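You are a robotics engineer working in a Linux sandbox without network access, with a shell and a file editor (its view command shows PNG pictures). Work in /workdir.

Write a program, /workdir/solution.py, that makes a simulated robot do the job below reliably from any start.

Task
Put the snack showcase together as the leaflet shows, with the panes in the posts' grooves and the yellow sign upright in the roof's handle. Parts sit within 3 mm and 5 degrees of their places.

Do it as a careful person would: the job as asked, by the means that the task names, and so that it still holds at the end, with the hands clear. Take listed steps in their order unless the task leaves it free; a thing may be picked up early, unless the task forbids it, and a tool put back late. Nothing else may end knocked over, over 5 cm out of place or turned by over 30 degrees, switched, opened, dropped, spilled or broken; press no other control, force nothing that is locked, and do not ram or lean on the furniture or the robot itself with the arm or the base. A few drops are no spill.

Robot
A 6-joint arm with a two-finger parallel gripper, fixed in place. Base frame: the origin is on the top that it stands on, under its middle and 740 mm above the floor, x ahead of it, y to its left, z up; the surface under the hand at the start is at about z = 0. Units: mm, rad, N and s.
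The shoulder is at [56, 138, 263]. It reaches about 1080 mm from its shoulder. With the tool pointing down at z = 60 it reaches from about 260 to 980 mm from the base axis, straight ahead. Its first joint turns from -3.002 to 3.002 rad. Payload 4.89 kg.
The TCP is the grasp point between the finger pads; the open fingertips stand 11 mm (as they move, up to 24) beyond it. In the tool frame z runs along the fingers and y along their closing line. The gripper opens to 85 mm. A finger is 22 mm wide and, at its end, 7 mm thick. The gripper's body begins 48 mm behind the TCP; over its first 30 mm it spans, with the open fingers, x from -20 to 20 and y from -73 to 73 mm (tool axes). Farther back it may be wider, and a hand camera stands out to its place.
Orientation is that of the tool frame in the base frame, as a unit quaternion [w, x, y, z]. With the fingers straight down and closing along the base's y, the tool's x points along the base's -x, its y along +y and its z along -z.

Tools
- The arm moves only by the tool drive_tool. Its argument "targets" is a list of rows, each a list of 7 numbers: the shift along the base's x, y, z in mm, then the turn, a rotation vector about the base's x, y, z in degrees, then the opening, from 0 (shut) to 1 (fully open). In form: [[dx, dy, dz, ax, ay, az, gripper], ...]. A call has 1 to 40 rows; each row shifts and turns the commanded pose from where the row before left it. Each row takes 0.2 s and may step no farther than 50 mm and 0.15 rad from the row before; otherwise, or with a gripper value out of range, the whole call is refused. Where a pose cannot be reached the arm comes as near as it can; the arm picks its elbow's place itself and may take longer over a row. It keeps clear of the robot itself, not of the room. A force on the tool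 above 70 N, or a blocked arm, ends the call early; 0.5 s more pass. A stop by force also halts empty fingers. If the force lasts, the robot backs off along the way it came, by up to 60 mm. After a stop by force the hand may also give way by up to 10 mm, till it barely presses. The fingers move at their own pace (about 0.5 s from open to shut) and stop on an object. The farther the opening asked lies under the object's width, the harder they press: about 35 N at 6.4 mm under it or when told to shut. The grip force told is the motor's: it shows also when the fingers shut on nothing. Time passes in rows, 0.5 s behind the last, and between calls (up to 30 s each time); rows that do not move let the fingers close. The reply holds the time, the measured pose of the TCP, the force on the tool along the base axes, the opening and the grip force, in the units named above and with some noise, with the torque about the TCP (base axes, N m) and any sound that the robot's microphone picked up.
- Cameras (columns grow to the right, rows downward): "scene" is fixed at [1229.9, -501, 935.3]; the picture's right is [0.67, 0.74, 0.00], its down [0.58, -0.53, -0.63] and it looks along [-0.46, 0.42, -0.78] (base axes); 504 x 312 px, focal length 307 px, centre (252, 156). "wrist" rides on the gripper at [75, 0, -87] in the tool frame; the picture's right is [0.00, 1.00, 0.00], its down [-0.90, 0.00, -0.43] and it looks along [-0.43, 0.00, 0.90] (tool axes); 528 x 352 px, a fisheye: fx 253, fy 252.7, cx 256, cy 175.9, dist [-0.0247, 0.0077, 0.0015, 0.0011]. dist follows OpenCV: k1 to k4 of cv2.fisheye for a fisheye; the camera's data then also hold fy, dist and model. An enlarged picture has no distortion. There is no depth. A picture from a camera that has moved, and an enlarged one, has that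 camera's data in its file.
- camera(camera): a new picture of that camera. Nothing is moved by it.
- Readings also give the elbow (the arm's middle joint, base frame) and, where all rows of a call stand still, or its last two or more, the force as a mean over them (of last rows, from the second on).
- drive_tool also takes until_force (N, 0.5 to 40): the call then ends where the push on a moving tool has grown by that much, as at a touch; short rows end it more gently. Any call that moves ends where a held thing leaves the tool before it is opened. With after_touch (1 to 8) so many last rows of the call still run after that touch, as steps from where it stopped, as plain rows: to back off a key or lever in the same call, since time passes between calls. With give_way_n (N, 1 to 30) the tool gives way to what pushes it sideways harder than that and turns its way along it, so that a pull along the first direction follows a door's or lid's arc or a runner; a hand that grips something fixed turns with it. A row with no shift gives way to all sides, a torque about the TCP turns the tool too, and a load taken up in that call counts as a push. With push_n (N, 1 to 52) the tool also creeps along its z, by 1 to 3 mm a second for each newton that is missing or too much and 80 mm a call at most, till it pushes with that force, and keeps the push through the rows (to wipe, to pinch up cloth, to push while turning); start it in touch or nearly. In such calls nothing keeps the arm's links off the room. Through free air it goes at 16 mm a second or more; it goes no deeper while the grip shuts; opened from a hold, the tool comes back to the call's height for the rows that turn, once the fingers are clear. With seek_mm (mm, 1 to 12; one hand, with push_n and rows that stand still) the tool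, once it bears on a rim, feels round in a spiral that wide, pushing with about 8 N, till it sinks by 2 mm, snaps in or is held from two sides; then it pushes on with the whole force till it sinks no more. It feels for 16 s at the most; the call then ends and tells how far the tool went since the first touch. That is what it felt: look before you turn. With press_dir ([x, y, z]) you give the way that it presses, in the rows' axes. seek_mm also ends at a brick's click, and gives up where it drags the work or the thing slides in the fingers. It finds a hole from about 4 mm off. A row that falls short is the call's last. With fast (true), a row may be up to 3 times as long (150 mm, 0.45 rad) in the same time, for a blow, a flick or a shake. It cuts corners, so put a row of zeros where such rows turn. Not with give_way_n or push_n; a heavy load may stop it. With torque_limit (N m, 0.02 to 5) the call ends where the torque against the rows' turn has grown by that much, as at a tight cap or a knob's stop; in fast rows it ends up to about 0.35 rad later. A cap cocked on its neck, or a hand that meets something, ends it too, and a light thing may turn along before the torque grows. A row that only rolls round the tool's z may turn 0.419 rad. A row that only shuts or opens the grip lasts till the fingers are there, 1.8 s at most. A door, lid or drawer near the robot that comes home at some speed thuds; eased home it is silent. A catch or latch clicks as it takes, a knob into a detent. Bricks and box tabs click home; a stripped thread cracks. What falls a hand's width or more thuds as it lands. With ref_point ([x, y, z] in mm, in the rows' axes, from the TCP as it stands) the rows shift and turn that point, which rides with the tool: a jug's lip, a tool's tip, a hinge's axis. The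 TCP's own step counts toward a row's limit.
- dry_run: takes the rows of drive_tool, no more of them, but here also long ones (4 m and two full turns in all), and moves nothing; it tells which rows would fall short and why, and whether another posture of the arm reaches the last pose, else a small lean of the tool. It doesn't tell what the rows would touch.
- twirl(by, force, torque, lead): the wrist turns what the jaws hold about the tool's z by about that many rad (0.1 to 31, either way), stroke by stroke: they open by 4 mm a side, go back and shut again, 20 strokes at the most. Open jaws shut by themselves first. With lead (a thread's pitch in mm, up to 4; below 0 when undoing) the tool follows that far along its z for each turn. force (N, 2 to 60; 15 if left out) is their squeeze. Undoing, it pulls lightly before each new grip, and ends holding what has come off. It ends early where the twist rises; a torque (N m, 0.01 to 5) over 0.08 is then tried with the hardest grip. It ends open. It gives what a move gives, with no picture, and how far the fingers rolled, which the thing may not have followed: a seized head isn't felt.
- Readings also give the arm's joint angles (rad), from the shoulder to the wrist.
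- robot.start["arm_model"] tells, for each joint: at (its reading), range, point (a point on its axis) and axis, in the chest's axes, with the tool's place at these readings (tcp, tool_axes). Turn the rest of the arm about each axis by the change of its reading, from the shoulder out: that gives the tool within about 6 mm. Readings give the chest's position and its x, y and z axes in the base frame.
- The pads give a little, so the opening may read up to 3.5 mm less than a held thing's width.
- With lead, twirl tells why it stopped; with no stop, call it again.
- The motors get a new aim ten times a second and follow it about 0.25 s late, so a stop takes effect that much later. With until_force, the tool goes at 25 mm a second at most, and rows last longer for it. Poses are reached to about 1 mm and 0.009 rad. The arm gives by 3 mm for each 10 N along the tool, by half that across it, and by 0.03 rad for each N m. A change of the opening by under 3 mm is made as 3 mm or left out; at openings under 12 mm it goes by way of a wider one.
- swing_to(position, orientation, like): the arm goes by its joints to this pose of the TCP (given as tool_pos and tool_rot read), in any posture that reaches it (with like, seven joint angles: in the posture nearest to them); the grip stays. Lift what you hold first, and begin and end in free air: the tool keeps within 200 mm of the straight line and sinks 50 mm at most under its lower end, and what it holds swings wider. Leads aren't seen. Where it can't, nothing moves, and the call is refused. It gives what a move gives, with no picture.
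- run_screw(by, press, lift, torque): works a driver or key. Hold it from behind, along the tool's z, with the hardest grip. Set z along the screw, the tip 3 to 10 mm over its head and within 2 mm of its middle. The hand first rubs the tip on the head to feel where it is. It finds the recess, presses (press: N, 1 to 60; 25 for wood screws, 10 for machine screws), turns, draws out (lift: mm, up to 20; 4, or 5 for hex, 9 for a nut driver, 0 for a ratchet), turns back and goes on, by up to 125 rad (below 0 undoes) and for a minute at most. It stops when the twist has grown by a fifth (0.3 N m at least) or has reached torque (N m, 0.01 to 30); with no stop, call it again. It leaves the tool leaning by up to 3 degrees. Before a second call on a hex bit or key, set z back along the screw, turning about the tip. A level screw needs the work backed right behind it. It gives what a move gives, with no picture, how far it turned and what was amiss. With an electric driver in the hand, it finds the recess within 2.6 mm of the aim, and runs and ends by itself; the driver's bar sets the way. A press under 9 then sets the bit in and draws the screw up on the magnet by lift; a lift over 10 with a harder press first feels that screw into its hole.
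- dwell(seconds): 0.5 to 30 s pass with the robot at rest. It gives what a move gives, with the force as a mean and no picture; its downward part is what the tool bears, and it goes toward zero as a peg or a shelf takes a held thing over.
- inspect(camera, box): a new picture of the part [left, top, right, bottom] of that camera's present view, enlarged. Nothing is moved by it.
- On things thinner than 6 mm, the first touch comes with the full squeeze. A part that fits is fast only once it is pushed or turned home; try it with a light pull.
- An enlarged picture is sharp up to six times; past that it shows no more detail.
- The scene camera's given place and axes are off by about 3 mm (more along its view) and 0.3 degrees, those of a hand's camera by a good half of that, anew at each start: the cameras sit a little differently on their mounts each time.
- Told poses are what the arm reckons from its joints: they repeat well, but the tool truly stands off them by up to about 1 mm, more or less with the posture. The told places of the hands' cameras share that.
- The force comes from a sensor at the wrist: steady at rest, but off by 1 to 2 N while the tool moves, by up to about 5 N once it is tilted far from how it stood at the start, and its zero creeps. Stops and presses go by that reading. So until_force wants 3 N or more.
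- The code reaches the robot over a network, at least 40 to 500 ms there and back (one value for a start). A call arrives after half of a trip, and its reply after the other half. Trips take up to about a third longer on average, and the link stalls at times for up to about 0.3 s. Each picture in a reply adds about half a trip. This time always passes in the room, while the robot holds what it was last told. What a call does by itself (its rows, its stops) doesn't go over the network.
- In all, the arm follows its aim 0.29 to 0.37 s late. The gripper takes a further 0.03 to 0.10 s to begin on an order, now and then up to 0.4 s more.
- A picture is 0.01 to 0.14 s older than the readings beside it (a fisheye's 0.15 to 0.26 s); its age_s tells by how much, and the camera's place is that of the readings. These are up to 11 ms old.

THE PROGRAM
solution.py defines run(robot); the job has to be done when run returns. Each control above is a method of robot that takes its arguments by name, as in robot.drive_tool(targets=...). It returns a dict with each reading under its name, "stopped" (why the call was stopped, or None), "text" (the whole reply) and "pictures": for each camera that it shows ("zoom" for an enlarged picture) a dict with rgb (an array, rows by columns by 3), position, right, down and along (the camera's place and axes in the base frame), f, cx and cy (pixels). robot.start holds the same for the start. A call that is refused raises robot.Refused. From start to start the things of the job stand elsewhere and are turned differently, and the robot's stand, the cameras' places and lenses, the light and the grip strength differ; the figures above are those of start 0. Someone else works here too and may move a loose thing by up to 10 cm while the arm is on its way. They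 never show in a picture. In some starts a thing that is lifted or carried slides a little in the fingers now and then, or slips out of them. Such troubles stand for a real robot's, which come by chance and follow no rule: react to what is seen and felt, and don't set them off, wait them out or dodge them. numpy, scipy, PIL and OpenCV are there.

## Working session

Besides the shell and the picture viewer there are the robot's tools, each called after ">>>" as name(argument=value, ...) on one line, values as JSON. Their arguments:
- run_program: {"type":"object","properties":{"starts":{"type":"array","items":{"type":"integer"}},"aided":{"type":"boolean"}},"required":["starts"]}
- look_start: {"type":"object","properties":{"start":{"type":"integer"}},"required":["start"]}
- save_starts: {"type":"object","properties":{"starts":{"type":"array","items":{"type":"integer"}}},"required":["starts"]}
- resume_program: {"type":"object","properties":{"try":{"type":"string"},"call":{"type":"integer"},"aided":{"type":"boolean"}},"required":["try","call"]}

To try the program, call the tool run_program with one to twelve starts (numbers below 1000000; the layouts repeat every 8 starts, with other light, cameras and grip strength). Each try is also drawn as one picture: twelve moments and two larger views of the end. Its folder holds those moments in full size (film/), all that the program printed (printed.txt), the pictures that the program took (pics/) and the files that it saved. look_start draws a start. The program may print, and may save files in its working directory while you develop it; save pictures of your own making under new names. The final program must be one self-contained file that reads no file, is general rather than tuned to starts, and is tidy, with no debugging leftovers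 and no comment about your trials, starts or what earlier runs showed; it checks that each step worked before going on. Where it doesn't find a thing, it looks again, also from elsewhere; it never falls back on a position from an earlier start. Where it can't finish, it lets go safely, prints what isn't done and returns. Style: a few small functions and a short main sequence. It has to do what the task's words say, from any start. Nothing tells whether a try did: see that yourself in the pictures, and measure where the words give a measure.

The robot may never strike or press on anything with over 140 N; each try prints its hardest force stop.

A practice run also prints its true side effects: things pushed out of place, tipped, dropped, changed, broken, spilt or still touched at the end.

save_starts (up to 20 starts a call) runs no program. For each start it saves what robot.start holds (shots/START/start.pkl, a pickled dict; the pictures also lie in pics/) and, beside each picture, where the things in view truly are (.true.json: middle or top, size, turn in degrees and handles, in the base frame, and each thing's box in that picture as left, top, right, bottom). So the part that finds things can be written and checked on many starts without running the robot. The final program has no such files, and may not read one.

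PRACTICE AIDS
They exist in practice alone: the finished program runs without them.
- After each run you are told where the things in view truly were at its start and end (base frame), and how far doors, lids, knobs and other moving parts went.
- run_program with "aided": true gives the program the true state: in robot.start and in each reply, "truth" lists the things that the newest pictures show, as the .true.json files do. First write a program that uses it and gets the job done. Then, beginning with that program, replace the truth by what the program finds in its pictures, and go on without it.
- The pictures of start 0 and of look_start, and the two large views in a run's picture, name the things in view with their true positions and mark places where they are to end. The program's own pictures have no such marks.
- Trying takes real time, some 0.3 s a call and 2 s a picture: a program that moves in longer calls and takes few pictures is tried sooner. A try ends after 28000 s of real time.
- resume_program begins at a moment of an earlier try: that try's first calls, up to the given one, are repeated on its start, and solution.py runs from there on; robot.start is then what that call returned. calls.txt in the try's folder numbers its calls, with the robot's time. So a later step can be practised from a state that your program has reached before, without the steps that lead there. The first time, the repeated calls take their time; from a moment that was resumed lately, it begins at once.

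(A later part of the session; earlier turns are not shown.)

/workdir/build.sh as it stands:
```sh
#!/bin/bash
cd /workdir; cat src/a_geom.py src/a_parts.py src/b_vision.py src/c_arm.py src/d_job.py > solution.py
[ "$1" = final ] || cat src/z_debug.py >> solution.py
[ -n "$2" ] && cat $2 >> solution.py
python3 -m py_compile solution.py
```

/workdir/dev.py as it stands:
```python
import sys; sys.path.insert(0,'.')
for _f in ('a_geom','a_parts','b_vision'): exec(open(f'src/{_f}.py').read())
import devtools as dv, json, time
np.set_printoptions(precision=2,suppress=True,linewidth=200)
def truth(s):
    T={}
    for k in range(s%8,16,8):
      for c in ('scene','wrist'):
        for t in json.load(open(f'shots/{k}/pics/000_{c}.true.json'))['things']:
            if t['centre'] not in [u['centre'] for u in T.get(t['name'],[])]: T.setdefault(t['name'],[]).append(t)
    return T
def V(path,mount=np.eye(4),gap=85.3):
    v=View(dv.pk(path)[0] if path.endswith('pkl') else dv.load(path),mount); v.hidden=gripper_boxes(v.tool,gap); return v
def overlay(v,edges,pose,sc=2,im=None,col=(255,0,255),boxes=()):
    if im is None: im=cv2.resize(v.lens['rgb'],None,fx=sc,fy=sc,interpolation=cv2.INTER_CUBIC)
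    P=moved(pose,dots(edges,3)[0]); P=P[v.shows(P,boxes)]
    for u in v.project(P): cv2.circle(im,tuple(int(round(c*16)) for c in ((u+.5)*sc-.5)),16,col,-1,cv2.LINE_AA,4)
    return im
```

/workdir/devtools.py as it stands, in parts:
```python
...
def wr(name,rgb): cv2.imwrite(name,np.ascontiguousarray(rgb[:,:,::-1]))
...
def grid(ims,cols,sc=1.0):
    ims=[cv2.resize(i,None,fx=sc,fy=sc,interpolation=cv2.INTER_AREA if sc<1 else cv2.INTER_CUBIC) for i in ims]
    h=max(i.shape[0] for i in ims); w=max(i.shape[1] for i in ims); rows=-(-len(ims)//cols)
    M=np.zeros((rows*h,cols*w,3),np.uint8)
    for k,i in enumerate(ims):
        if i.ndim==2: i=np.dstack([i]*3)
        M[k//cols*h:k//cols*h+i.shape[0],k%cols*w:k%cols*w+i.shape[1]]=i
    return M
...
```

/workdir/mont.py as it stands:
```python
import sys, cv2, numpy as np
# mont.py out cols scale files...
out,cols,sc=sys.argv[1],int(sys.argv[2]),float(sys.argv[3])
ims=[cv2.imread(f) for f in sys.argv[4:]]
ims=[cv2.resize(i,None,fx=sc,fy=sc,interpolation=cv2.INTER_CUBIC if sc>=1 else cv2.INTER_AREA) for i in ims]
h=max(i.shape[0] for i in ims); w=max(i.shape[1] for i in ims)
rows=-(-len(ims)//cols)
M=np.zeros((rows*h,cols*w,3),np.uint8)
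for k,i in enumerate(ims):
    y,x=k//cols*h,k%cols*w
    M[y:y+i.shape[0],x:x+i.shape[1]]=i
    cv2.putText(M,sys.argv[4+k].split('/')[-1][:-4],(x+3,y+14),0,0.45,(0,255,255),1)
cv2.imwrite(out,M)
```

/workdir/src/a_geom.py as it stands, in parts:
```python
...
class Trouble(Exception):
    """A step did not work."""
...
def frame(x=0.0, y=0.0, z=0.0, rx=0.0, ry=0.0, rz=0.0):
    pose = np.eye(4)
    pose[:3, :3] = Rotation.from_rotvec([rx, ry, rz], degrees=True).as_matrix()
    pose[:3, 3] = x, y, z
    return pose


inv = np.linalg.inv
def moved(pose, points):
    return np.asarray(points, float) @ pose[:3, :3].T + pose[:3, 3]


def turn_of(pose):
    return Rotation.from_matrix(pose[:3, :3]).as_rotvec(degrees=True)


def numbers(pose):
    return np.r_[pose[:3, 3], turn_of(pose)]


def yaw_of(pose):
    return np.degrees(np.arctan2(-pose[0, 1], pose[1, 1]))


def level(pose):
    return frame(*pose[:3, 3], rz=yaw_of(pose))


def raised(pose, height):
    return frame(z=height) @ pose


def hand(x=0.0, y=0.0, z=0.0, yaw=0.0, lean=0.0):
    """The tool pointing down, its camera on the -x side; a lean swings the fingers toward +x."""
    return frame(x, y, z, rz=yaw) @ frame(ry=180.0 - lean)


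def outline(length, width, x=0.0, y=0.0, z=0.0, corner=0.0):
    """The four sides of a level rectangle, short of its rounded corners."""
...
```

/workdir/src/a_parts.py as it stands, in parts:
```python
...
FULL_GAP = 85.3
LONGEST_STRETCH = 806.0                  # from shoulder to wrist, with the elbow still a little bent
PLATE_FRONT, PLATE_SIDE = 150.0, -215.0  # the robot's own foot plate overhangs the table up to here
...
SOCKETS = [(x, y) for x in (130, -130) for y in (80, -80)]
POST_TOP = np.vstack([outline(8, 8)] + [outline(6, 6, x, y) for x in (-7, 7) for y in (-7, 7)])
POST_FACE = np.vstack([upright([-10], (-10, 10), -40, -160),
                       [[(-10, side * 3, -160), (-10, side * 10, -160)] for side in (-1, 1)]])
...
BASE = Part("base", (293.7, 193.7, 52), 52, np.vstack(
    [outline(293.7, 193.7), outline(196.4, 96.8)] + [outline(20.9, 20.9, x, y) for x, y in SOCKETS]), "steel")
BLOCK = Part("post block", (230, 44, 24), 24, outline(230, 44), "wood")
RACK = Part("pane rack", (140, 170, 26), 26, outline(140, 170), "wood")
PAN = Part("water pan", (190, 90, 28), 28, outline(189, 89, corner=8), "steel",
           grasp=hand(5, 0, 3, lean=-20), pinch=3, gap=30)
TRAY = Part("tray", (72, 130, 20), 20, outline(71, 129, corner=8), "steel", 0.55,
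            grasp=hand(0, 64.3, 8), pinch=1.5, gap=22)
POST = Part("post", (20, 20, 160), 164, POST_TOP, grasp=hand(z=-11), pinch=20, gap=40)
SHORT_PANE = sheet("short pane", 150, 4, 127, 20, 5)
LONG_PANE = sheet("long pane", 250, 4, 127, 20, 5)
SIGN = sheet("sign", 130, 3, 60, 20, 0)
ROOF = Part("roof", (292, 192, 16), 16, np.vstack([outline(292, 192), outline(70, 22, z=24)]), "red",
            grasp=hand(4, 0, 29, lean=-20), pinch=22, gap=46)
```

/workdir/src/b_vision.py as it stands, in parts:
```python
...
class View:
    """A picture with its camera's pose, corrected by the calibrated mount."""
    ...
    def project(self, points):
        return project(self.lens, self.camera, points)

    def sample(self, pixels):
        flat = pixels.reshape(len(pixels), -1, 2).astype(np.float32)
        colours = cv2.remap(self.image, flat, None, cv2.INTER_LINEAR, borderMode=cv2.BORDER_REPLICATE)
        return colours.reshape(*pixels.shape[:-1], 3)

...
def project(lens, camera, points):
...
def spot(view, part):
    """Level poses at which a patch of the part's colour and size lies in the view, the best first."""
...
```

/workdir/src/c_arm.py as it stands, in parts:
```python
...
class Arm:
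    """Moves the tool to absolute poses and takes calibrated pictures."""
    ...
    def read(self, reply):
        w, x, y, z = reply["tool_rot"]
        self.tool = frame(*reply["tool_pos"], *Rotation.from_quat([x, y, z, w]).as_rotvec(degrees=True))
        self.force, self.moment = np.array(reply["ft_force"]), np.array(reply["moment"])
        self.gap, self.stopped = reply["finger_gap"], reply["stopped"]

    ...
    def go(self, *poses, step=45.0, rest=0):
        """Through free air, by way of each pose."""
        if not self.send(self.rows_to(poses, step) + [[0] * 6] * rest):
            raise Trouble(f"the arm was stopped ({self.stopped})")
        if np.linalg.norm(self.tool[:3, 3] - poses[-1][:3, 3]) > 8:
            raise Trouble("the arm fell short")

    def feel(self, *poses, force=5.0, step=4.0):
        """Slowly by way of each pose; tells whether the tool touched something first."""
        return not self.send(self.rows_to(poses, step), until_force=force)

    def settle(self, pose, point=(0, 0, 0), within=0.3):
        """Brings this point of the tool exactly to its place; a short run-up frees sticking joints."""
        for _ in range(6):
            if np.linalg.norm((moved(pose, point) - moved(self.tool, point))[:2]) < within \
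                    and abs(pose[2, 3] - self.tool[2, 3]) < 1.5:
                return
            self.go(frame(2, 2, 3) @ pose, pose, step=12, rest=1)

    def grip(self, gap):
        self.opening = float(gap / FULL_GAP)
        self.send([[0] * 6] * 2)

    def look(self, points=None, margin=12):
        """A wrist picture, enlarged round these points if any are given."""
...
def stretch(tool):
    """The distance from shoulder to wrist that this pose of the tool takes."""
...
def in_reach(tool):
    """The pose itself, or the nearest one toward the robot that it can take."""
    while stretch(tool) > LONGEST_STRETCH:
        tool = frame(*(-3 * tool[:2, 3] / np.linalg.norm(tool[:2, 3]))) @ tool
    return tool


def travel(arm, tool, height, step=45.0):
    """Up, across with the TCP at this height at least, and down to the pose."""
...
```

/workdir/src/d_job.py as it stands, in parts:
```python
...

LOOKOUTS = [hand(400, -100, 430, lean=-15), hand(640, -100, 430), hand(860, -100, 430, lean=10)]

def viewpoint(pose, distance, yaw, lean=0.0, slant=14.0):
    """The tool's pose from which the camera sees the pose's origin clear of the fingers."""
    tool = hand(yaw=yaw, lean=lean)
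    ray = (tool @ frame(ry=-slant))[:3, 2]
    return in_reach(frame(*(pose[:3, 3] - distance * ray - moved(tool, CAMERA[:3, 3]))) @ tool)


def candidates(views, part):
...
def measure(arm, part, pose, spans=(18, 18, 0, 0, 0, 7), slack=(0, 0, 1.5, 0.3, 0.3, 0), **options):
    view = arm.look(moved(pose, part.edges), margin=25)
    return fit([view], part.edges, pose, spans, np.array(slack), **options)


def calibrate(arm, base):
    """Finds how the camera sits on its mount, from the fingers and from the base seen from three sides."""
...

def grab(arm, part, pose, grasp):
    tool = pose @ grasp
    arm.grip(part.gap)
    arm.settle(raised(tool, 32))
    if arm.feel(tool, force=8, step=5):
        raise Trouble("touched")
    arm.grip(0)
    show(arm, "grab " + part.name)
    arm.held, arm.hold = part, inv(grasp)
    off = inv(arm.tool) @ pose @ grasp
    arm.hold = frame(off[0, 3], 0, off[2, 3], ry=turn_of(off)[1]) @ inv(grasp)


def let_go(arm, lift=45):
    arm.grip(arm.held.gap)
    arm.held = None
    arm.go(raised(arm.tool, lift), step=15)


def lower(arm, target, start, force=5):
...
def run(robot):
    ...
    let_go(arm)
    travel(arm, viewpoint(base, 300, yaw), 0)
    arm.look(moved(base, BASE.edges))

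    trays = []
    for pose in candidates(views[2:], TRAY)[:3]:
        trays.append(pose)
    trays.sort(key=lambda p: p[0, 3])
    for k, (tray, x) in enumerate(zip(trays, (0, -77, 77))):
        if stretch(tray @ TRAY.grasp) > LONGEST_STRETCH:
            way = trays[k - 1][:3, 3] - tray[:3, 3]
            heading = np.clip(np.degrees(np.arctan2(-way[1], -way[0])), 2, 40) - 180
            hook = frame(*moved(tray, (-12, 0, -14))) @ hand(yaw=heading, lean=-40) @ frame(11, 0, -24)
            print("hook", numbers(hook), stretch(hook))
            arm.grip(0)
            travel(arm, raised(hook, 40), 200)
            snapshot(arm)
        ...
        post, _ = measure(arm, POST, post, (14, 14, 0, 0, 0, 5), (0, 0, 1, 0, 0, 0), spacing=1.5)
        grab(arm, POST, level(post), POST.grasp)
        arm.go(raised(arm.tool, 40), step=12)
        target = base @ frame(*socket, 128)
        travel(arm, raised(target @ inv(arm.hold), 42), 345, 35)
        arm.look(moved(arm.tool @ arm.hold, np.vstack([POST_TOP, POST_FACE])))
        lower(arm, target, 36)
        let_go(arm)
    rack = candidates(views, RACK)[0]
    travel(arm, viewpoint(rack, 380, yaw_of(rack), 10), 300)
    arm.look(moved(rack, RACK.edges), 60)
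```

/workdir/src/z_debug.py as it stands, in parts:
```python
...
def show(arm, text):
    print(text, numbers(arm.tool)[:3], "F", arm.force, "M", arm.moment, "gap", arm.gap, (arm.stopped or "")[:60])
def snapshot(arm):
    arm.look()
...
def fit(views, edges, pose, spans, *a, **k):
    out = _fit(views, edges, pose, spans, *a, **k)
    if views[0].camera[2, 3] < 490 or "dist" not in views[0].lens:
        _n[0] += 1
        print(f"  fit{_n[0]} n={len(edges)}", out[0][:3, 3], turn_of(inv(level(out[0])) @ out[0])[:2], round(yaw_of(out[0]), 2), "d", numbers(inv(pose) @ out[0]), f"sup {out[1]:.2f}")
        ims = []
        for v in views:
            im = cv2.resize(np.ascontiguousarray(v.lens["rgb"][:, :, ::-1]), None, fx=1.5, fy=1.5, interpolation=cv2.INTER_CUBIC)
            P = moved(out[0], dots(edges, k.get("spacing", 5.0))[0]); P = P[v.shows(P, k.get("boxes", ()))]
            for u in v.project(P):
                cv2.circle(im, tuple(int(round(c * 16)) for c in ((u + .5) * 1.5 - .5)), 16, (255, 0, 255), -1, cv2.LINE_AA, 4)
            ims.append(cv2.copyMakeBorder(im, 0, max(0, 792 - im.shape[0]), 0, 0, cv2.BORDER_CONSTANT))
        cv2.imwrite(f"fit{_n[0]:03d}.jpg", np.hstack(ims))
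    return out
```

>>> resume_program(try="runs/008_start1", call=68)

```text
start 1: the program ran to its end; ended at 178 s after 15 calls; force stops 0; side effects: none; picture: runs/009_start1/film.png
truly, at the start (base frame, mm): showcase base middle [599.0, -116.0, 29.0], turned 2.0 degrees; water pan middle [268.0, -2.0, 14.0], turned 15.0 degrees; snack tray middle [811.0, -232.0, 10.0], turned 6.0 degrees; snack tray middle [917.0, -243.0, 10.0], turned -5.0 degrees; snack tray middle [1079.0, -191.0, 10.0], turned 19.0 degrees; corner post middle [475.0, 49.0, 84.0], turned 1.0 degrees; corner post middle [535.0, 50.0, 84.0], turned 1.0 degrees; corner post middle [595.0, 51.0, 84.0], turned 1.0 degrees; corner post middle [655.0, 53.0, 84.0], turned 1.0 degrees; short pane middle [890.0, -72.0, 70.0], turned -3.0 degrees; short pane middle [892.0, -39.0, 70.0], turned -3.0 degrees; long pane middle [894.0, -6.0, 70.0], turned -3.0 degrees; long pane middle [896.0, 27.0, 70.0], turned -3.0 degrees; showcase roof middle [261.0, -189.0, 20.0], turned 2.0 degrees; snack sign middle [888.0, -107.0, 36.0], turned -3.0 degrees; leaflet middle [376.0, 244.0, 133.0], turned -2.0 degrees
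truly, at the end (base frame, mm): showcase base middle [599.0, -116.0, 29.0], turned 2.0 degrees; water pan middle [598.0, -114.0, 36.0], turned 2.0 degrees; snack tray middle [599.0, -115.0, 62.0], turned 2.0 degrees; snack tray middle [522.0, -118.0, 65.0], turned 2.0 degrees; snack tray middle [1079.0, -191.0, 10.0], turned 19.0 degrees; corner post middle [475.0, 49.0, 84.0], turned 1.0 degrees; corner post middle [535.0, 50.0, 84.0], turned 1.0 degrees; corner post middle [595.0, 51.0, 84.0], turned 1.0 degrees; corner post middle [655.0, 53.0, 84.0], turned 1.0 degrees; short pane middle [890.0, -72.0, 70.0], turned -3.0 degrees; short pane middle [892.0, -39.0, 70.0], turned -3.0 degrees; long pane middle [894.0, -6.0, 70.0], turned -3.0 degrees; long pane middle [896.0, 27.0, 70.0], turned -3.0 degrees; showcase roof middle [261.0, -189.0, 20.0], turned 2.0 degrees; snack sign middle [888.0, -107.0, 36.0], turned -3.0 degrees; post block middle [565.0, 51.0, 12.0], turned 1.0 degrees
```

```bash
cd /workdir/runs/009_start1 && ls pics | grep png; python3 ../../mont.py ../../tmp/m.png 3 0.85 $(ls pics/*zoom.png | tail -6)
```

```text
089_wrist.png
092_zoom.png
095_zoom.png
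097_zoom.png
100_zoom.png
103_zoom.png
105_zoom.png
108_zoom.png
```

View /workdir/tmp/m.png

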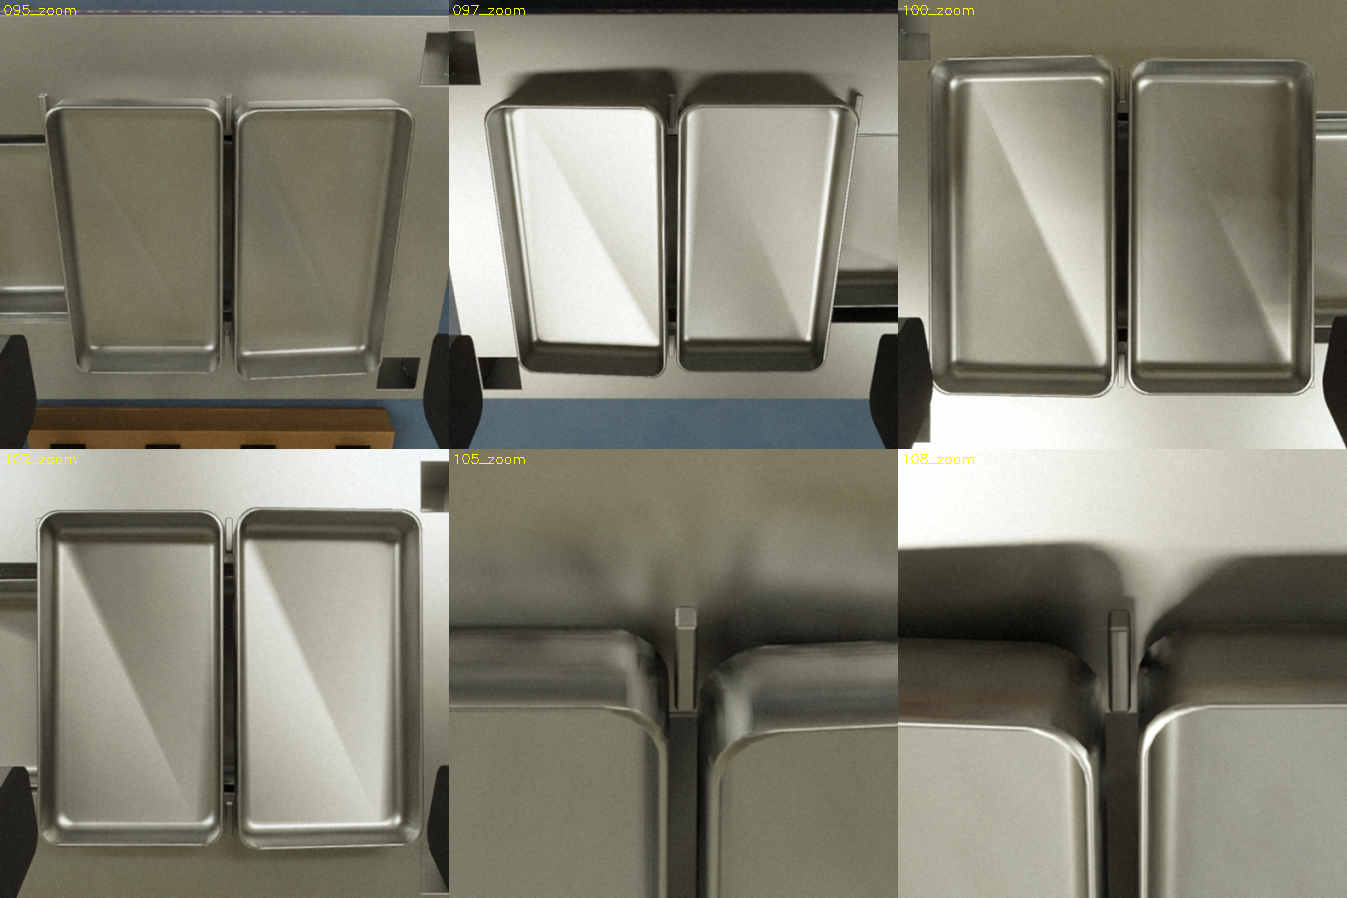

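```bash
cd /workdir && cat > tmp/t.py <<'E'
exec(open('dev.py').read())
M=frame(-1.83,0.73,-5.1,0.09,-0.02,0); base = frame(599.66,-115.42,52.55,rz=1.83)
vs=[V(f'runs/009_start1/pics/{n:03d}_zoom',M) for n in (92,95,97,100,103,105,108)]
for x in (0,-77):
    p,s=fit(vs[:5],TRAY.edges,base@frame(x,0,20+(3 if x else 0),ry=-4 if x else 0),(2,2,2,0,0,1),np.array([1,1,1,2,2,1]))
    print(numbers(inv(base)@p),s)
def rect(v,z,x0,x1,y0,y1,res=0.05):
    X,Y=np.meshgrid(np.arange(x0,x1,res),np.arange(y1,y0,-res))
    uv=v.project(moved(base,np.stack([X,Y,X*0+z],-1))).astype(np.float32)
    im=cv2.remap(v.lens['rgb'],uv,None,cv2.INTER_CUBIC)
    for x in range(x0,x1,1): cv2.line(im,(int((x-x0)/res),0),(int((x-x0)/res),20 if x%5==0 else 8),(255,0,0),1)
    return im
dv.wr('tmp/m.png',dv.grid([rect(vs[5],5,-50,-25,-72,-45),rect(vs[6],5,-50,-25,45,72)],2))
E
python3 tmp/t.py
```

```text
[-0.91  0.11 19.26 -0.22  0.94 -0.08] 0.939209726443769
[-77.05   0.17  21.76  -0.28  -4.41   0.3 ] 0.9113149847094801
```

View /workdir/tmp/m.png

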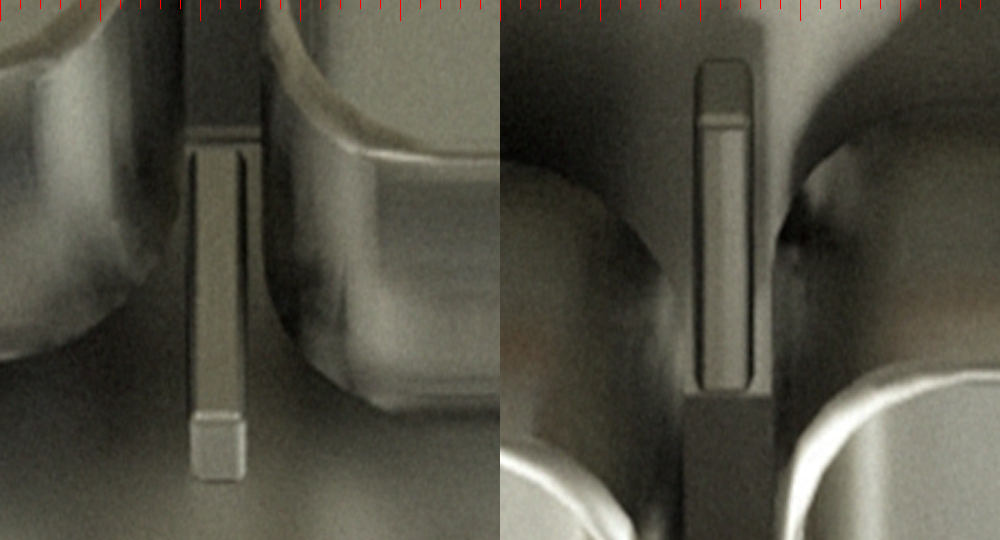

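```bash
cd /workdir && python3 - <<'E'
exec(open('dev.py').read())
for s in range(8):
    T=truth(s)
    print(s,*[(k[:14],[(t['centre'][:2],t.get('turn_deg',t.get('turn'))) for t in T[k]][:1]) for k in T if k in('showcase roof','showcase base','pane stand','post block','water pan')])
print(T['showcase roof'][0]); print(T.keys())
E
python3 - <<'E'
import re
s=open('/workdir/src/d_job.py').read()
s=s.replace("LOOKOUTS = [hand(400, -100, 430, lean=-15), hand(640, -100, 430), hand(860, -100, 430, lean=10)]","LOOKOUTS = [hand(400, -100, 430, lean=-15), hand(640, -100, 430), in_reach(hand(860, -100, 400, lean=10))]")
s=s.replace("(0, -77, 77)","(0, -78.5, 78.5)")
i=s.index("    rack = candidates(views, RACK)[0]")
s=s[:i]+'''    rack = face_rack(views[2], candidates(views, RACK)[0])
    places = [(SHORT_PANE, -33, frame(-130, 0, 127, rz=90)), (SHORT_PANE, 0, frame(130, 0, 127, rz=90)),
              (LONG_PANE, 33, frame(0, 80, 127)), (LONG_PANE, 66, frame(0, -80, 127))]
    for part, slot, place in places:
        take_sheet(arm, part, rack, slot)
        target = base @ place
        travel(arm, raised(target @ inv(arm.hold), 145), 330, 35)
        snapshot(arm)
        scene_zoom(arm, arm.tool @ arm.hold, part)
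        lower(arm, target, 134)
        let_go(arm)

    roof = candidates(views, ROOF)[0]
    arm.grip(FULL_GAP)
    travel(arm, viewpoint(roof, 330, yaw_of(roof), -20, 22), 260)
    roof, _ = measure(arm, ROOF, roof)
    roof = level(roof)
    grab(arm, ROOF, roof, ROOF.grasp)
    tilted = frame(PLATE_FRONT + 15, roof[1, 3], 15) @ frame(ry=-28) @ frame(146, 0, 16)
    arm.go(raised(arm.tool, 15), tilted @ inv(arm.hold), raised(tilted, 130) @ inv(arm.hold), step=15)
    snapshot(arm)
    target = base @ frame(z=135)
    travel(arm, raised(target @ inv(arm.hold), 40), 280, 30)
    snapshot(arm)
    lower(arm, target, 20)
    let_go(arm)
    arm.grip(FULL_GAP)
    travel(arm, viewpoint(target, 330, yaw), 0)
    roof, _ = measure(arm, ROOF, target @ frame(), (5, 5, 8, 0, 0, 2))
    take_sheet(arm, SIGN, rack, -66)
    target = level(roof) @ frame(z=24 + 45)
    travel(arm, raised(target @ inv(arm.hold), 40), 330, 35)
    snapshot(arm)
    scene_zoom(arm, arm.tool @ arm.hold, SIGN)
    lower(arm, target, 22)
    let_go(arm)
    arm.grip(FULL_GAP)
    travel(arm, viewpoint(roof, 330, yaw + 90, 20), 0)
    arm.look(moved(base, BASE.edges), 50)


def scene_zoom(arm, pose, part):
    scene = View(arm.robot.start["pictures"]["scene"], np.eye(4))
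    px = scene.project(moved(pose, part.edges).reshape(-1, 3))
    arm.robot.inspect(camera="scene", box=[int(v) for v in (*(px.min(0) - 8), *(px.max(0) + 8))])


def face_rack(view, rack):
    def yellow(pose):
        points = moved(pose, [(x, y, 30) for x in range(-50, 51, 10) for y in range(-90, -40, 2)])
        r, g, b = np.log(view.sample(view.project(points))).T
        return np.percentile(g - b, 90)
    return max((rack @ frame(rz=turn) for turn in (0, 90, 180, 270)), key=yellow)


def take_sheet(arm, part, rack, slot):
    arm.grip(FULL_GAP)
    travel(arm, viewpoint(rack @ frame(0, -70, 30), 300, yaw_of(rack), 10), 260)
    rack, _ = measure(arm, RACK, rack)
    pane = level(rack) @ frame(0, slot, part.rests - RACK.rests)
    measure(arm, part, pane @ frame(y=3), (5, 4, 0, 0, 0, 0), (0, 0, 1, 2, 0.3, 0.3))
    arm.grip(part.gap)
    travel(arm, raised(pane @ part.grasp, 35), 200)
    grab(arm, part, pane @ frame(y=1.5), part.grasp)
    arm.go(raised(arm.tool, 30), step=12)
'''
open('/workdir/src/d_job.py','w').write(s)
E
./build.sh
```

```text
0 ('showcase base', [([602.0, -119.0], None)]) ('water pan', [([397.0, 60.0], None)]) ('showcase roof', [([271.0, -141.0], None)]) ('post block', [([696.0, 32.0], None)])
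1 ('showcase base', [([599.0, -116.0], None)]) ('water pan', [([268.0, -2.0], None)]) ('showcase roof', [([261.0, -189.0], None)]) ('post block', [([565.0, 51.0], None)])
2 ('showcase base', [([600.0, -129.0], None)]) ('water pan', [([262.0, -13.0], None)]) ('showcase roof', [([271.0, -184.0], None)]) ('post block', [([631.0, 47.0], None)])
3 ('showcase base', [([613.0, -68.0], None)]) ('water pan', [([319.0, 50.0], None)]) ('showcase roof', [([254.0, -162.0], None)]) ('post block', [([668.0, 93.0], None)])
4 ('showcase base', [([592.0, -176.0], None)]) ('water pan', [([298.0, -34.0], None)]) ('showcase roof', [([254.0, -238.0], None)]) ('post block', [([666.0, 23.0], None)])
5 ('showcase base', [([605.0, -151.0], None)]) ('water pan', [([283.0, -17.0], None)]) ('showcase roof', [([243.0, -205.0], None)]) ('post block', [([538.0, 24.0], None)])
6 ('showcase base', [([604.0, -165.0], None)]) ('water pan', [([295.0, -12.0], None)]) ('showcase roof', [([283.0, -220.0], None)]) ('post block', [([535.0, -5.0], None)])
7 ('showcase base', [([596.0, -165.0], None)]) ('water pan', [([247.0, -17.0], None)]) ('showcase roof', [([266.0, -212.0], None)]) ('post block', [([611.0, 32.0], None)])
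{'name': 'showcase roof', 'centre': [266.0, -212.0, 20.0], 'size': [292.0, 192.0, 40.0], 'yaw': 1.0, 'tilt': 0, 'foot_top_z': [0.0, 40.0], 'box': [153, 75, 220, 129]}
dict_keys(['showcase base', 'water pan', 'snack tray', 'corner post', 'short pane', 'long pane', 'showcase roof', 'snack sign', 'post block'])
```

>>> run_program(starts=[1,4])

```text
start 1: the program crashed; ended at 45 s after 19 calls; force stops 0; side effects: sw pan is still touched; picture: runs/010_start1/film.png
truly, at the start (base frame, mm): showcase base middle [599.0, -116.0, 29.0], turned 2.0 degrees; water pan middle [268.0, -2.0, 14.0], turned 15.0 degrees; snack tray middle [811.0, -232.0, 10.0], turned 6.0 degrees; snack tray middle [917.0, -243.0, 10.0], turned -5.0 degrees; snack tray middle [1079.0, -191.0, 10.0], turned 19.0 degrees; corner post middle [475.0, 49.0, 84.0], turned 1.0 degrees; corner post middle [535.0, 50.0, 84.0], turned 1.0 degrees; corner post middle [595.0, 51.0, 84.0], turned 1.0 degrees; corner post middle [655.0, 53.0, 84.0], turned 1.0 degrees; short pane middle [890.0, -72.0, 70.0], turned -3.0 degrees; short pane middle [892.0, -39.0, 70.0], turned -3.0 degrees; long pane middle [894.0, -6.0, 70.0], turned -3.0 degrees; long pane middle [896.0, 27.0, 70.0], turned -3.0 degrees; showcase roof middle [261.0, -189.0, 20.0], turned 2.0 degrees; snack sign middle [888.0, -107.0, 36.0], turned -3.0 degrees; leaflet middle [376.0, 244.0, 133.0], turned -2.0 degrees
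truly, at the end (base frame, mm): showcase base middle [599.0, -116.0, 29.0], turned 2.0 degrees; water pan middle [307.0, 70.0, 14.0], turned 16.0 degrees; snack tray middle [811.0, -232.0, 10.0], turned 6.0 degrees; snack tray middle [917.0, -243.0, 10.0], turned -5.0 degrees; snack tray middle [1079.0, -191.0, 10.0], turned 19.0 degrees; corner post middle [475.0, 49.0, 84.0], turned 1.0 degrees; corner post middle [535.0, 50.0, 84.0], turned 1.0 degrees; corner post middle [595.0, 51.0, 84.0], turned 1.0 degrees; corner post middle [655.0, 53.0, 84.0], turned 1.0 degrees; short pane middle [890.0, -72.0, 70.0], turned -3.0 degrees; short pane middle [892.0, -39.0, 70.0], turned -3.0 degrees; long pane middle [894.0, -6.0, 70.0], turned -3.0 degrees; long pane middle [896.0, 27.0, 70.0], turned -3.0 degrees; showcase roof middle [261.0, -189.0, 20.0], turned 2.0 degrees; snack sign middle [888.0, -107.0, 36.0], turned -3.0 degrees; leaflet middle [376.0, 244.0, 133.0], turned -2.0 degrees
  fit1 n=24 [ 597.7  -113.49   47.69] [ 0. -0.] 1.83 d [-8.45 -4.2  -4.31  0.   -0.   -0.17] sup 1.00
  fit2 n=24 [ 601.68 -113.29   47.76] [-0.  0.] 1.84 d [-4.47 -4.14 -4.24 -0.    0.   -0.16] sup 1.00
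  fit3 n=24 [ 601.67 -117.29   47.87] [-0. -0.] 1.89 d [-4.62 -8.13 -4.13 -0.   -0.   -0.11] sup 0.97
  fit4 n=6 [606.15 -55.09 185.04] [  -0.   -179.85] -88.18 d [-1.57  1.91  4.92  0.04  0.04  0.05] sup 0.94
mount [-1.82  0.8  -5.14  0.09 -0.02  0.02 -6.56 -6.14  0.59 -0.02 -0.   -0.18] 0.15685825788362287
base [ 599.66 -115.36   52.59    0.      0.      1.82]
  fit5 n=4 [ 855.72 -212.53   28.  ] [-0.  0.] -5.6 d [-11.06  -2.7   -0.    -0.     0.     0.4 ] sup 0.38
  fit6 n=4 [1067.49 -207.     28.  ] [-0. -0.] -70.71 d [  9.9  -13.73  -0.    -0.    -0.    -0.71] sup 0.59
  fit7 n=4 [885.68  32.03  28.  ] [-0.  0.] -1.16 d [-8.52  5.74 -0.   -0.    0.    0.84] sup 0.46
  fit8 n=4 [268.68  -2.06  26.5 ] [-0.02 -0.02] 14.71 d [-0.81  2.2  -1.5  -0.02 -0.02  0.71] sup 0.88
Traceback (most recent call last):
  File "solution.py", line 534, in run
    grab(arm, PAN, level(pan), PAN.grasp)
    ~~~~^^^^^^^^^^^^^^^^^^^^^^^^^^^^^^^^^
  File "solution.py", line 497, in grab
    raise Trouble("touched")
<run_path>.Trouble: touched

start 4: the program crashed; ended at 50 s after 21 calls; force stops 0; side effects: sw pan is still touched; picture: runs/010_start4/film.png
truly, at the start (base frame, mm): showcase base middle [592.0, -176.0, 29.0], turned -9.0 degrees; water pan middle [298.0, -34.0, 14.0], turned -6.0 degrees; snack tray middle [816.0, -262.0, 10.0], turned -5.0 degrees; snack tray middle [915.0, -306.0, 10.0], turned 1.0 degrees; snack tray middle [1040.0, -283.0, 10.0], turned 22.0 degrees; corner post middle [576.0, 28.0, 84.0], turned -3.0 degrees; corner post middle [636.0, 25.0, 84.0], turned -3.0 degrees; corner post middle [696.0, 21.0, 84.0], turned -3.0 degrees; corner post middle [756.0, 18.0, 84.0], turned -3.0 degrees; short pane middle [917.0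, -45.0, 70.0], turned -19.0 degrees; short pane middle [927.0, -14.0, 70.0], turned -19.0 degrees; long pane middle [938.0, 18.0, 70.0], turned -19.0 degrees; long pane middle [948.0, 49.0, 70.0], turned -19.0 degrees; showcase roof middle [254.0, -238.0, 20.0], turned 6.0 degrees; snack sign middle [906.0, -78.0, 36.0], turned -19.0 degrees; post block middle [666.0, 23.0, 12.0], turned -3.0 degrees
truly, at the end (base frame, mm): showcase base middle [592.0, -176.0, 29.0], turned -9.0 degrees; water pan middle [298.0, -34.0, 14.0], turned -6.0 degrees; snack tray middle [816.0, -262.0, 10.0], turned -5.0 degrees; snack tray middle [915.0, -306.0, 10.0], turned 1.0 degrees; snack tray middle [1040.0, -283.0, 10.0], turned 22.0 degrees; corner post middle [576.0, 28.0, 84.0], turned -3.0 degrees; corner post middle [636.0, 25.0, 84.0], turned -3.0 degrees; corner post middle [696.0, 21.0, 84.0], turned -3.0 degrees; corner post middle [756.0, 18.0, 84.0], turned -3.0 degrees; short pane middle [917.0, -45.0, 70.0], turned -19.0 degrees; short pane middle [927.0, -14.0, 70.0], turned -19.0 degrees; long pane middle [938.0, 18.0, 70.0], turned -19.0 degrees; long pane middle [948.0, 49.0, 70.0], turned -19.0 degrees; showcase roof middle [254.0, -238.0, 20.0], turned 6.0 degrees; snack sign middle [906.0, -78.0, 36.0], turned -19.0 degrees; leaflet middle [364.0, 189.0, 133.0], turned -5.0 degrees
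  fit1 n=24 [ 593.63 -173.84   51.9 ] [0. 0.] -8.69 d [-3.52  0.56 -0.1   0.    0.    1.31] sup 1.00
  fit2 n=24 [ 595.48 -176.15   52.  ] [ 0. -0.] -8.74 d [-1.29 -1.4   0.    0.   -0.    1.26] sup 1.00
  fit3 n=24 [ 592.82 -177.81   51.52] [-0. -0.] -8.77 d [-3.63 -3.49 -0.48 -0.   -0.    1.23] sup 1.00
  fit4 n=6 [ 606.07 -122.11  189.46] [  0.   179.87] -100.04 d [-1.53 -0.39  1.42 -0.07  0.    0.02] sup 0.91
mount [ 0.54 -0.47 -1.95  0.15 -0.08 -0.03 -3.64 -1.44  1.03  0.05 -0.1   1.26] 0.12944627379038015
base [ 593.16 -175.79   53.03    0.      0.     -8.74]
  fit5 n=4 [ 835.12 -276.18   28.  ] [0. 0.] -89.61 d [20.18 19.12 -0.    0.    0.    0.39] sup 0.63
  fit6 n=4 [1016.17 -251.86   28.  ] [-0. -0.] -69.61 d [ -1.47 -15.87  -0.    -0.    -0.     8.39] sup 0.49
  fit7 n=4 [1189.65  350.16   28.  ] [-0.  0.] -1.81 d [-10.24  -3.2   -0.    -0.     0.     0.19] sup 0.58
  fit8 n=4 [735.71 340.73  28.  ] [ 0. -0.] -0.12 d [ -8.71 -11.98   0.     0.    -0.    -2.12] sup 0.49
  fit9 n=4 [1101.17  344.52   28.  ] [-0. -0.] 0.72 d [-6.13 -8.27 -0.   -0.   -0.   -1.28] sup 0.51
  fit10 n=4 [820.59 344.74  28.  ] [-0.  0.] 3.66 d [-19.68  -7.57  -0.    -0.     0.     1.66] sup 0.43
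  fit11 n=4 [298.78 -33.72  25.47] [-0.01  0.05] -6.33 d [-4.23 -0.17 -2.53 -0.01  0.05 -0.33] sup 0.99
Traceback (most recent call last):
  File "solution.py", line 534, in run
    grab(arm, PAN, level(pan), PAN.grasp)
    ~~~~^^^^^^^^^^^^^^^^^^^^^^^^^^^^^^^^^
  File "solution.py", line 497, in grab
    raise Trouble("touched")
<run_path>.Trouble: touched
```

```bash
cd /workdir && python3 - <<'E'
s=open('/workdir/src/a_parts.py').read()
s=s.replace("outline(189, 89, corner=8), \"steel\",\n           grasp=hand(5, 0, 3, lean=-20)","outline(189, 89, z=-1.5, corner=8), \"steel\",\n           grasp=hand(5, 0, 3.5, lean=-20)")
s=s.replace("outline(71, 129, corner=8)","outline(71, 129, z=-0.6, corner=8)")
open('/workdir/src/a_parts.py','w').write(s)
s=open('/workdir/src/z_debug.py').read()
s=s.replace('if views[0].camera[2, 3] < 490 or "dist" not in views[0].lens:','if "dist" not in views[0].lens:')
open('/workdir/src/z_debug.py','w').write(s)
s=open('/workdir/src/d_job.py').read()
i=s.index("def grab(")
j=s.index("def scene_zoom")
s=s[:i]+'''def resting(part, pose):
    return frame(*pose[:2, 3], part.rests, rz=yaw_of(pose))


def survey(arm):
    arm.grip(FULL_GAP)
    views = []
    for tool in LOOKOUTS:
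        travel(arm, tool, 300)
        views.append(arm.look())
    return views


def grab(arm, part, pose, check=True, **options):
    arm.grip(part.gap)
    travel(arm, raised(pose @ part.grasp, 32), 200)
    if check:
        pose, support = measure(arm, part, pose, (4, 4, 0, 0, 0, 2), (0, 0, 0.5, 0, 0, 0), **options)
        if support < 0.6:
            raise Trouble("it has gone")
    pose = resting(part, pose)
    tool = pose @ part.grasp
    arm.settle(raised(tool, 30))
    if arm.feel(tool, force=8, step=5):
        raise Trouble("touched")
    arm.grip(0)
    show(arm, "grab " + part.name)
    if arm.gap < 1:
        raise Trouble("empty")
    off = inv(arm.tool) @ tool
    arm.held, arm.hold = part, frame(off[0, 3], 0, off[2, 3], ry=turn_of(off)[1]) @ inv(part.grasp)


def let_go(arm, lift=45):
    arm.grip(arm.held.gap)
    arm.held = None
    arm.go(raised(arm.tool, lift), step=15)


def lower(arm, target, start, force=5):
    tool = target @ inv(arm.hold)
    arm.settle(raised(tool, start), moved(arm.hold, (0, 0, -arm.held.size[2])))
    show(arm, "hover")
    touched = arm.feel(raised(tool, -5), force=force)
    print("lower", arm.held.name, touched, numbers(inv(target) @ arm.tool @ arm.hold))
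    show(arm, "down")
    return (arm.tool @ arm.hold)[2, 3] - target[2, 3]


def in_hand(arm, edges=None, **options):
    part = arm.held
    edges = moved(arm.hold, (part.edges if edges is None else edges).reshape(-1, 3)).reshape(-1, 2, 3)
    view = arm.look(moved(arm.tool, edges), 25)
    pose, support = fit([view], edges, view.tool, (6, 0, 6, 0, 5, 0), np.array((0, 0.3, 0, 0.7, 0, 0.5)), **options)
    show(arm, "in hand")


def do_pan(arm, views, base):
    pan = candidates(views, PAN)[0]
    arm.grip(FULL_GAP)
    travel(arm, viewpoint(pan, 250, yaw_of(pan), -20, 22), 230)
    pan, _ = measure(arm, PAN, pan)
    grab(arm, PAN, resting(PAN, pan))
    out = max(0, PLATE_FRONT + 15 - moved(pan, outline(190, 90))[..., 0].min())
    arm.go(raised(arm.tool, 25), frame(out, 0, 25) @ arm.tool, step=15)
    target = base @ frame(z=-2)
    travel(arm, raised(target @ inv(arm.hold), 50), 225, 35)
    in_hand(arm)
    lower(arm, target, 36)
    let_go(arm)


def do_tray(arm, views, base, x):
    arm.grip(FULL_GAP)
    travel(arm, LOOKOUTS[2], 300)
    trays = [t for t in candidates([arm.look()], TRAY) if t[0, 3] > 760][:{0: 3, -78.5: 2, 78.5: 1}[x]]
    tray = min(trays, key=lambda p: p[0, 3])
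    if stretch(tray @ TRAY.grasp) > LONGEST_STRETCH:
        way = arm.spot[:3, 3] - tray[:3, 3]
        heading = np.clip(np.degrees(np.arctan2(-way[1], -way[0])), 2, 40) - 180
        hook = frame(*moved(tray, (-12, 0, -14))) @ hand(yaw=heading, lean=-40) @ frame(11, 0, -24)
        arm.grip(0)
        travel(arm, raised(hook, 40), 200)
        print(arm.feel(hook), arm.feel(frame(*way) @ frame(-15) @ hook, force=15, step=5))
        arm.go(frame(8) @ arm.tool, frame(8, 0, 60) @ arm.tool, step=15)
        return do_tray(arm, views, base, x)
    travel(arm, viewpoint(tray, 240, yaw_of(tray)), 200)
    tray, _ = measure(arm, TRAY, tray)
    arm.spot = tray
    grab(arm, TRAY, resting(TRAY, tray))
    arm.go(raised(arm.tool, 30), step=15)
    target = base @ frame(x, 0, 20)
    travel(arm, raised(target @ inv(arm.hold), 30), 200, 35)
    in_hand(arm)
    lower(arm, target, 12)
    let_go(arm)


def do_post(arm, views, base, x, socket):
    block = candidates(views, BLOCK)[0]
    post = block @ frame(x, 0, 140)
    arm.grip(POST.gap)
    travel(arm, raised(post @ POST.grasp, 60), 230)
    post, _ = measure(arm, POST, post, (14, 14, 0, 0, 0, 5), (0, 0, 1, 0, 0, 0), spacing=1.5)
    grab(arm, POST, resting(POST, post), spacing=1.5)
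    arm.go(raised(arm.tool, 40), step=12)
    target = base @ frame(*socket, 128)
    travel(arm, raised(target @ inv(arm.hold), 42), 345, 35)
    in_hand(arm, np.vstack([POST_TOP, POST_FACE]), spacing=1.5)
    if lower(arm, target, 36) > 20:
        r = arm.robot.drive_tool(targets=[[0] * 7] * 2, push_n=10, seek_mm=3)
        print(r["text"])
        arm.read(r)
        print("seek", numbers(inv(target) @ arm.tool @ arm.hold))
    let_go(arm)


def do_pane(arm, views, base, part, slot, place):
    rack = arm.rack = face_rack(views[2], candidates(views, RACK)[0])
    take_sheet(arm, part, rack, slot)
    target = base @ place
    travel(arm, raised(target @ inv(arm.hold), 145), 330, 35)
    snapshot(arm)
    scene_zoom(arm, arm.tool @ arm.hold, part)
    lower(arm, target, 134)
    let_go(arm)


def do_roof(arm, views, base):
    roof = candidates(views, ROOF)[0]
    arm.grip(FULL_GAP)
    travel(arm, viewpoint(roof, 330, yaw_of(roof), -20, 22), 260)
    roof, _ = measure(arm, ROOF, roof)
    roof = resting(ROOF, roof)
    grab(arm, ROOF, roof)
    tilted = frame(PLATE_FRONT + 15, roof[1, 3], 15) @ frame(ry=-28) @ frame(146, 0, 16)
    arm.go(raised(arm.tool, 15), tilted @ inv(arm.hold), raised(tilted, 130) @ inv(arm.hold), step=15)
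    snapshot(arm)
    target = base @ frame(z=135)
    travel(arm, raised(target @ inv(arm.hold), 40), 280, 30)
    in_hand(arm)
    lower(arm, target, 20)
    let_go(arm)


def do_sign(arm, views, base):
    target, yaw = base @ frame(z=135), yaw_of(base)
    arm.grip(FULL_GAP)
    travel(arm, viewpoint(target, 330, yaw), 0)
    roof, _ = measure(arm, ROOF, target @ frame(), (5, 5, 8, 0, 0, 2))
    take_sheet(arm, SIGN, arm.rack, -66)
    target = level(roof) @ frame(z=24 + 45)
    travel(arm, raised(target @ inv(arm.hold), 40), 330, 35)
    snapshot(arm)
    scene_zoom(arm, arm.tool @ arm.hold, SIGN)
    lower(arm, target, 22)
    let_go(arm)
    arm.grip(FULL_GAP)
    travel(arm, viewpoint(roof, 330, yaw + 90, 20), 0)
    arm.look(moved(base, BASE.edges), 50)


def run(robot):
    arm = Arm(robot)
    views = survey(arm)
    base = calibrate(arm, candidates(views, BASE)[0])
    print("base", numbers(base))
    steps = [(do_pan,), *[(do_tray, x) for x in (0, -78.5, 78.5)],
             *[(do_post, x, socket) for x, socket in zip((90, 30, -30, -90), SOCKETS)],
             (do_pane, SHORT_PANE, -33, frame(-130, 0, 127, rz=90)), (do_pane, SHORT_PANE, 0, frame(130, 0, 127, rz=90)),
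             (do_pane, LONG_PANE, 33, frame(0, 80, 127)), (do_pane, LONG_PANE, 66, frame(0, -80, 127)),
             (do_roof,), (do_sign,)]
    for step, *details in steps:
        for attempt in range(3):
            try:
                step(arm, views, base, *details)
                break
            except Trouble as trouble:
                print("TROUBLE", step.__name__, trouble)
                snapshot(arm)
                if arm.gap > 1 and arm.held:
                    return
                arm.held = None
                arm.grip(30)
                arm.go(raised(arm.tool, 60))
                views = survey(arm)


'''+s[j:]
s=s.replace('''    arm.grip(part.gap)
    travel(arm, raised(pane @ part.grasp, 35), 200)
    grab(arm, part, pane @ frame(y=1.5), part.grasp)''','''    grab(arm, part, pane @ frame(y=1.5), False)''')
open('/workdir/src/d_job.py','w').write(s)
E
./build.sh
```

```text
(no output)
```

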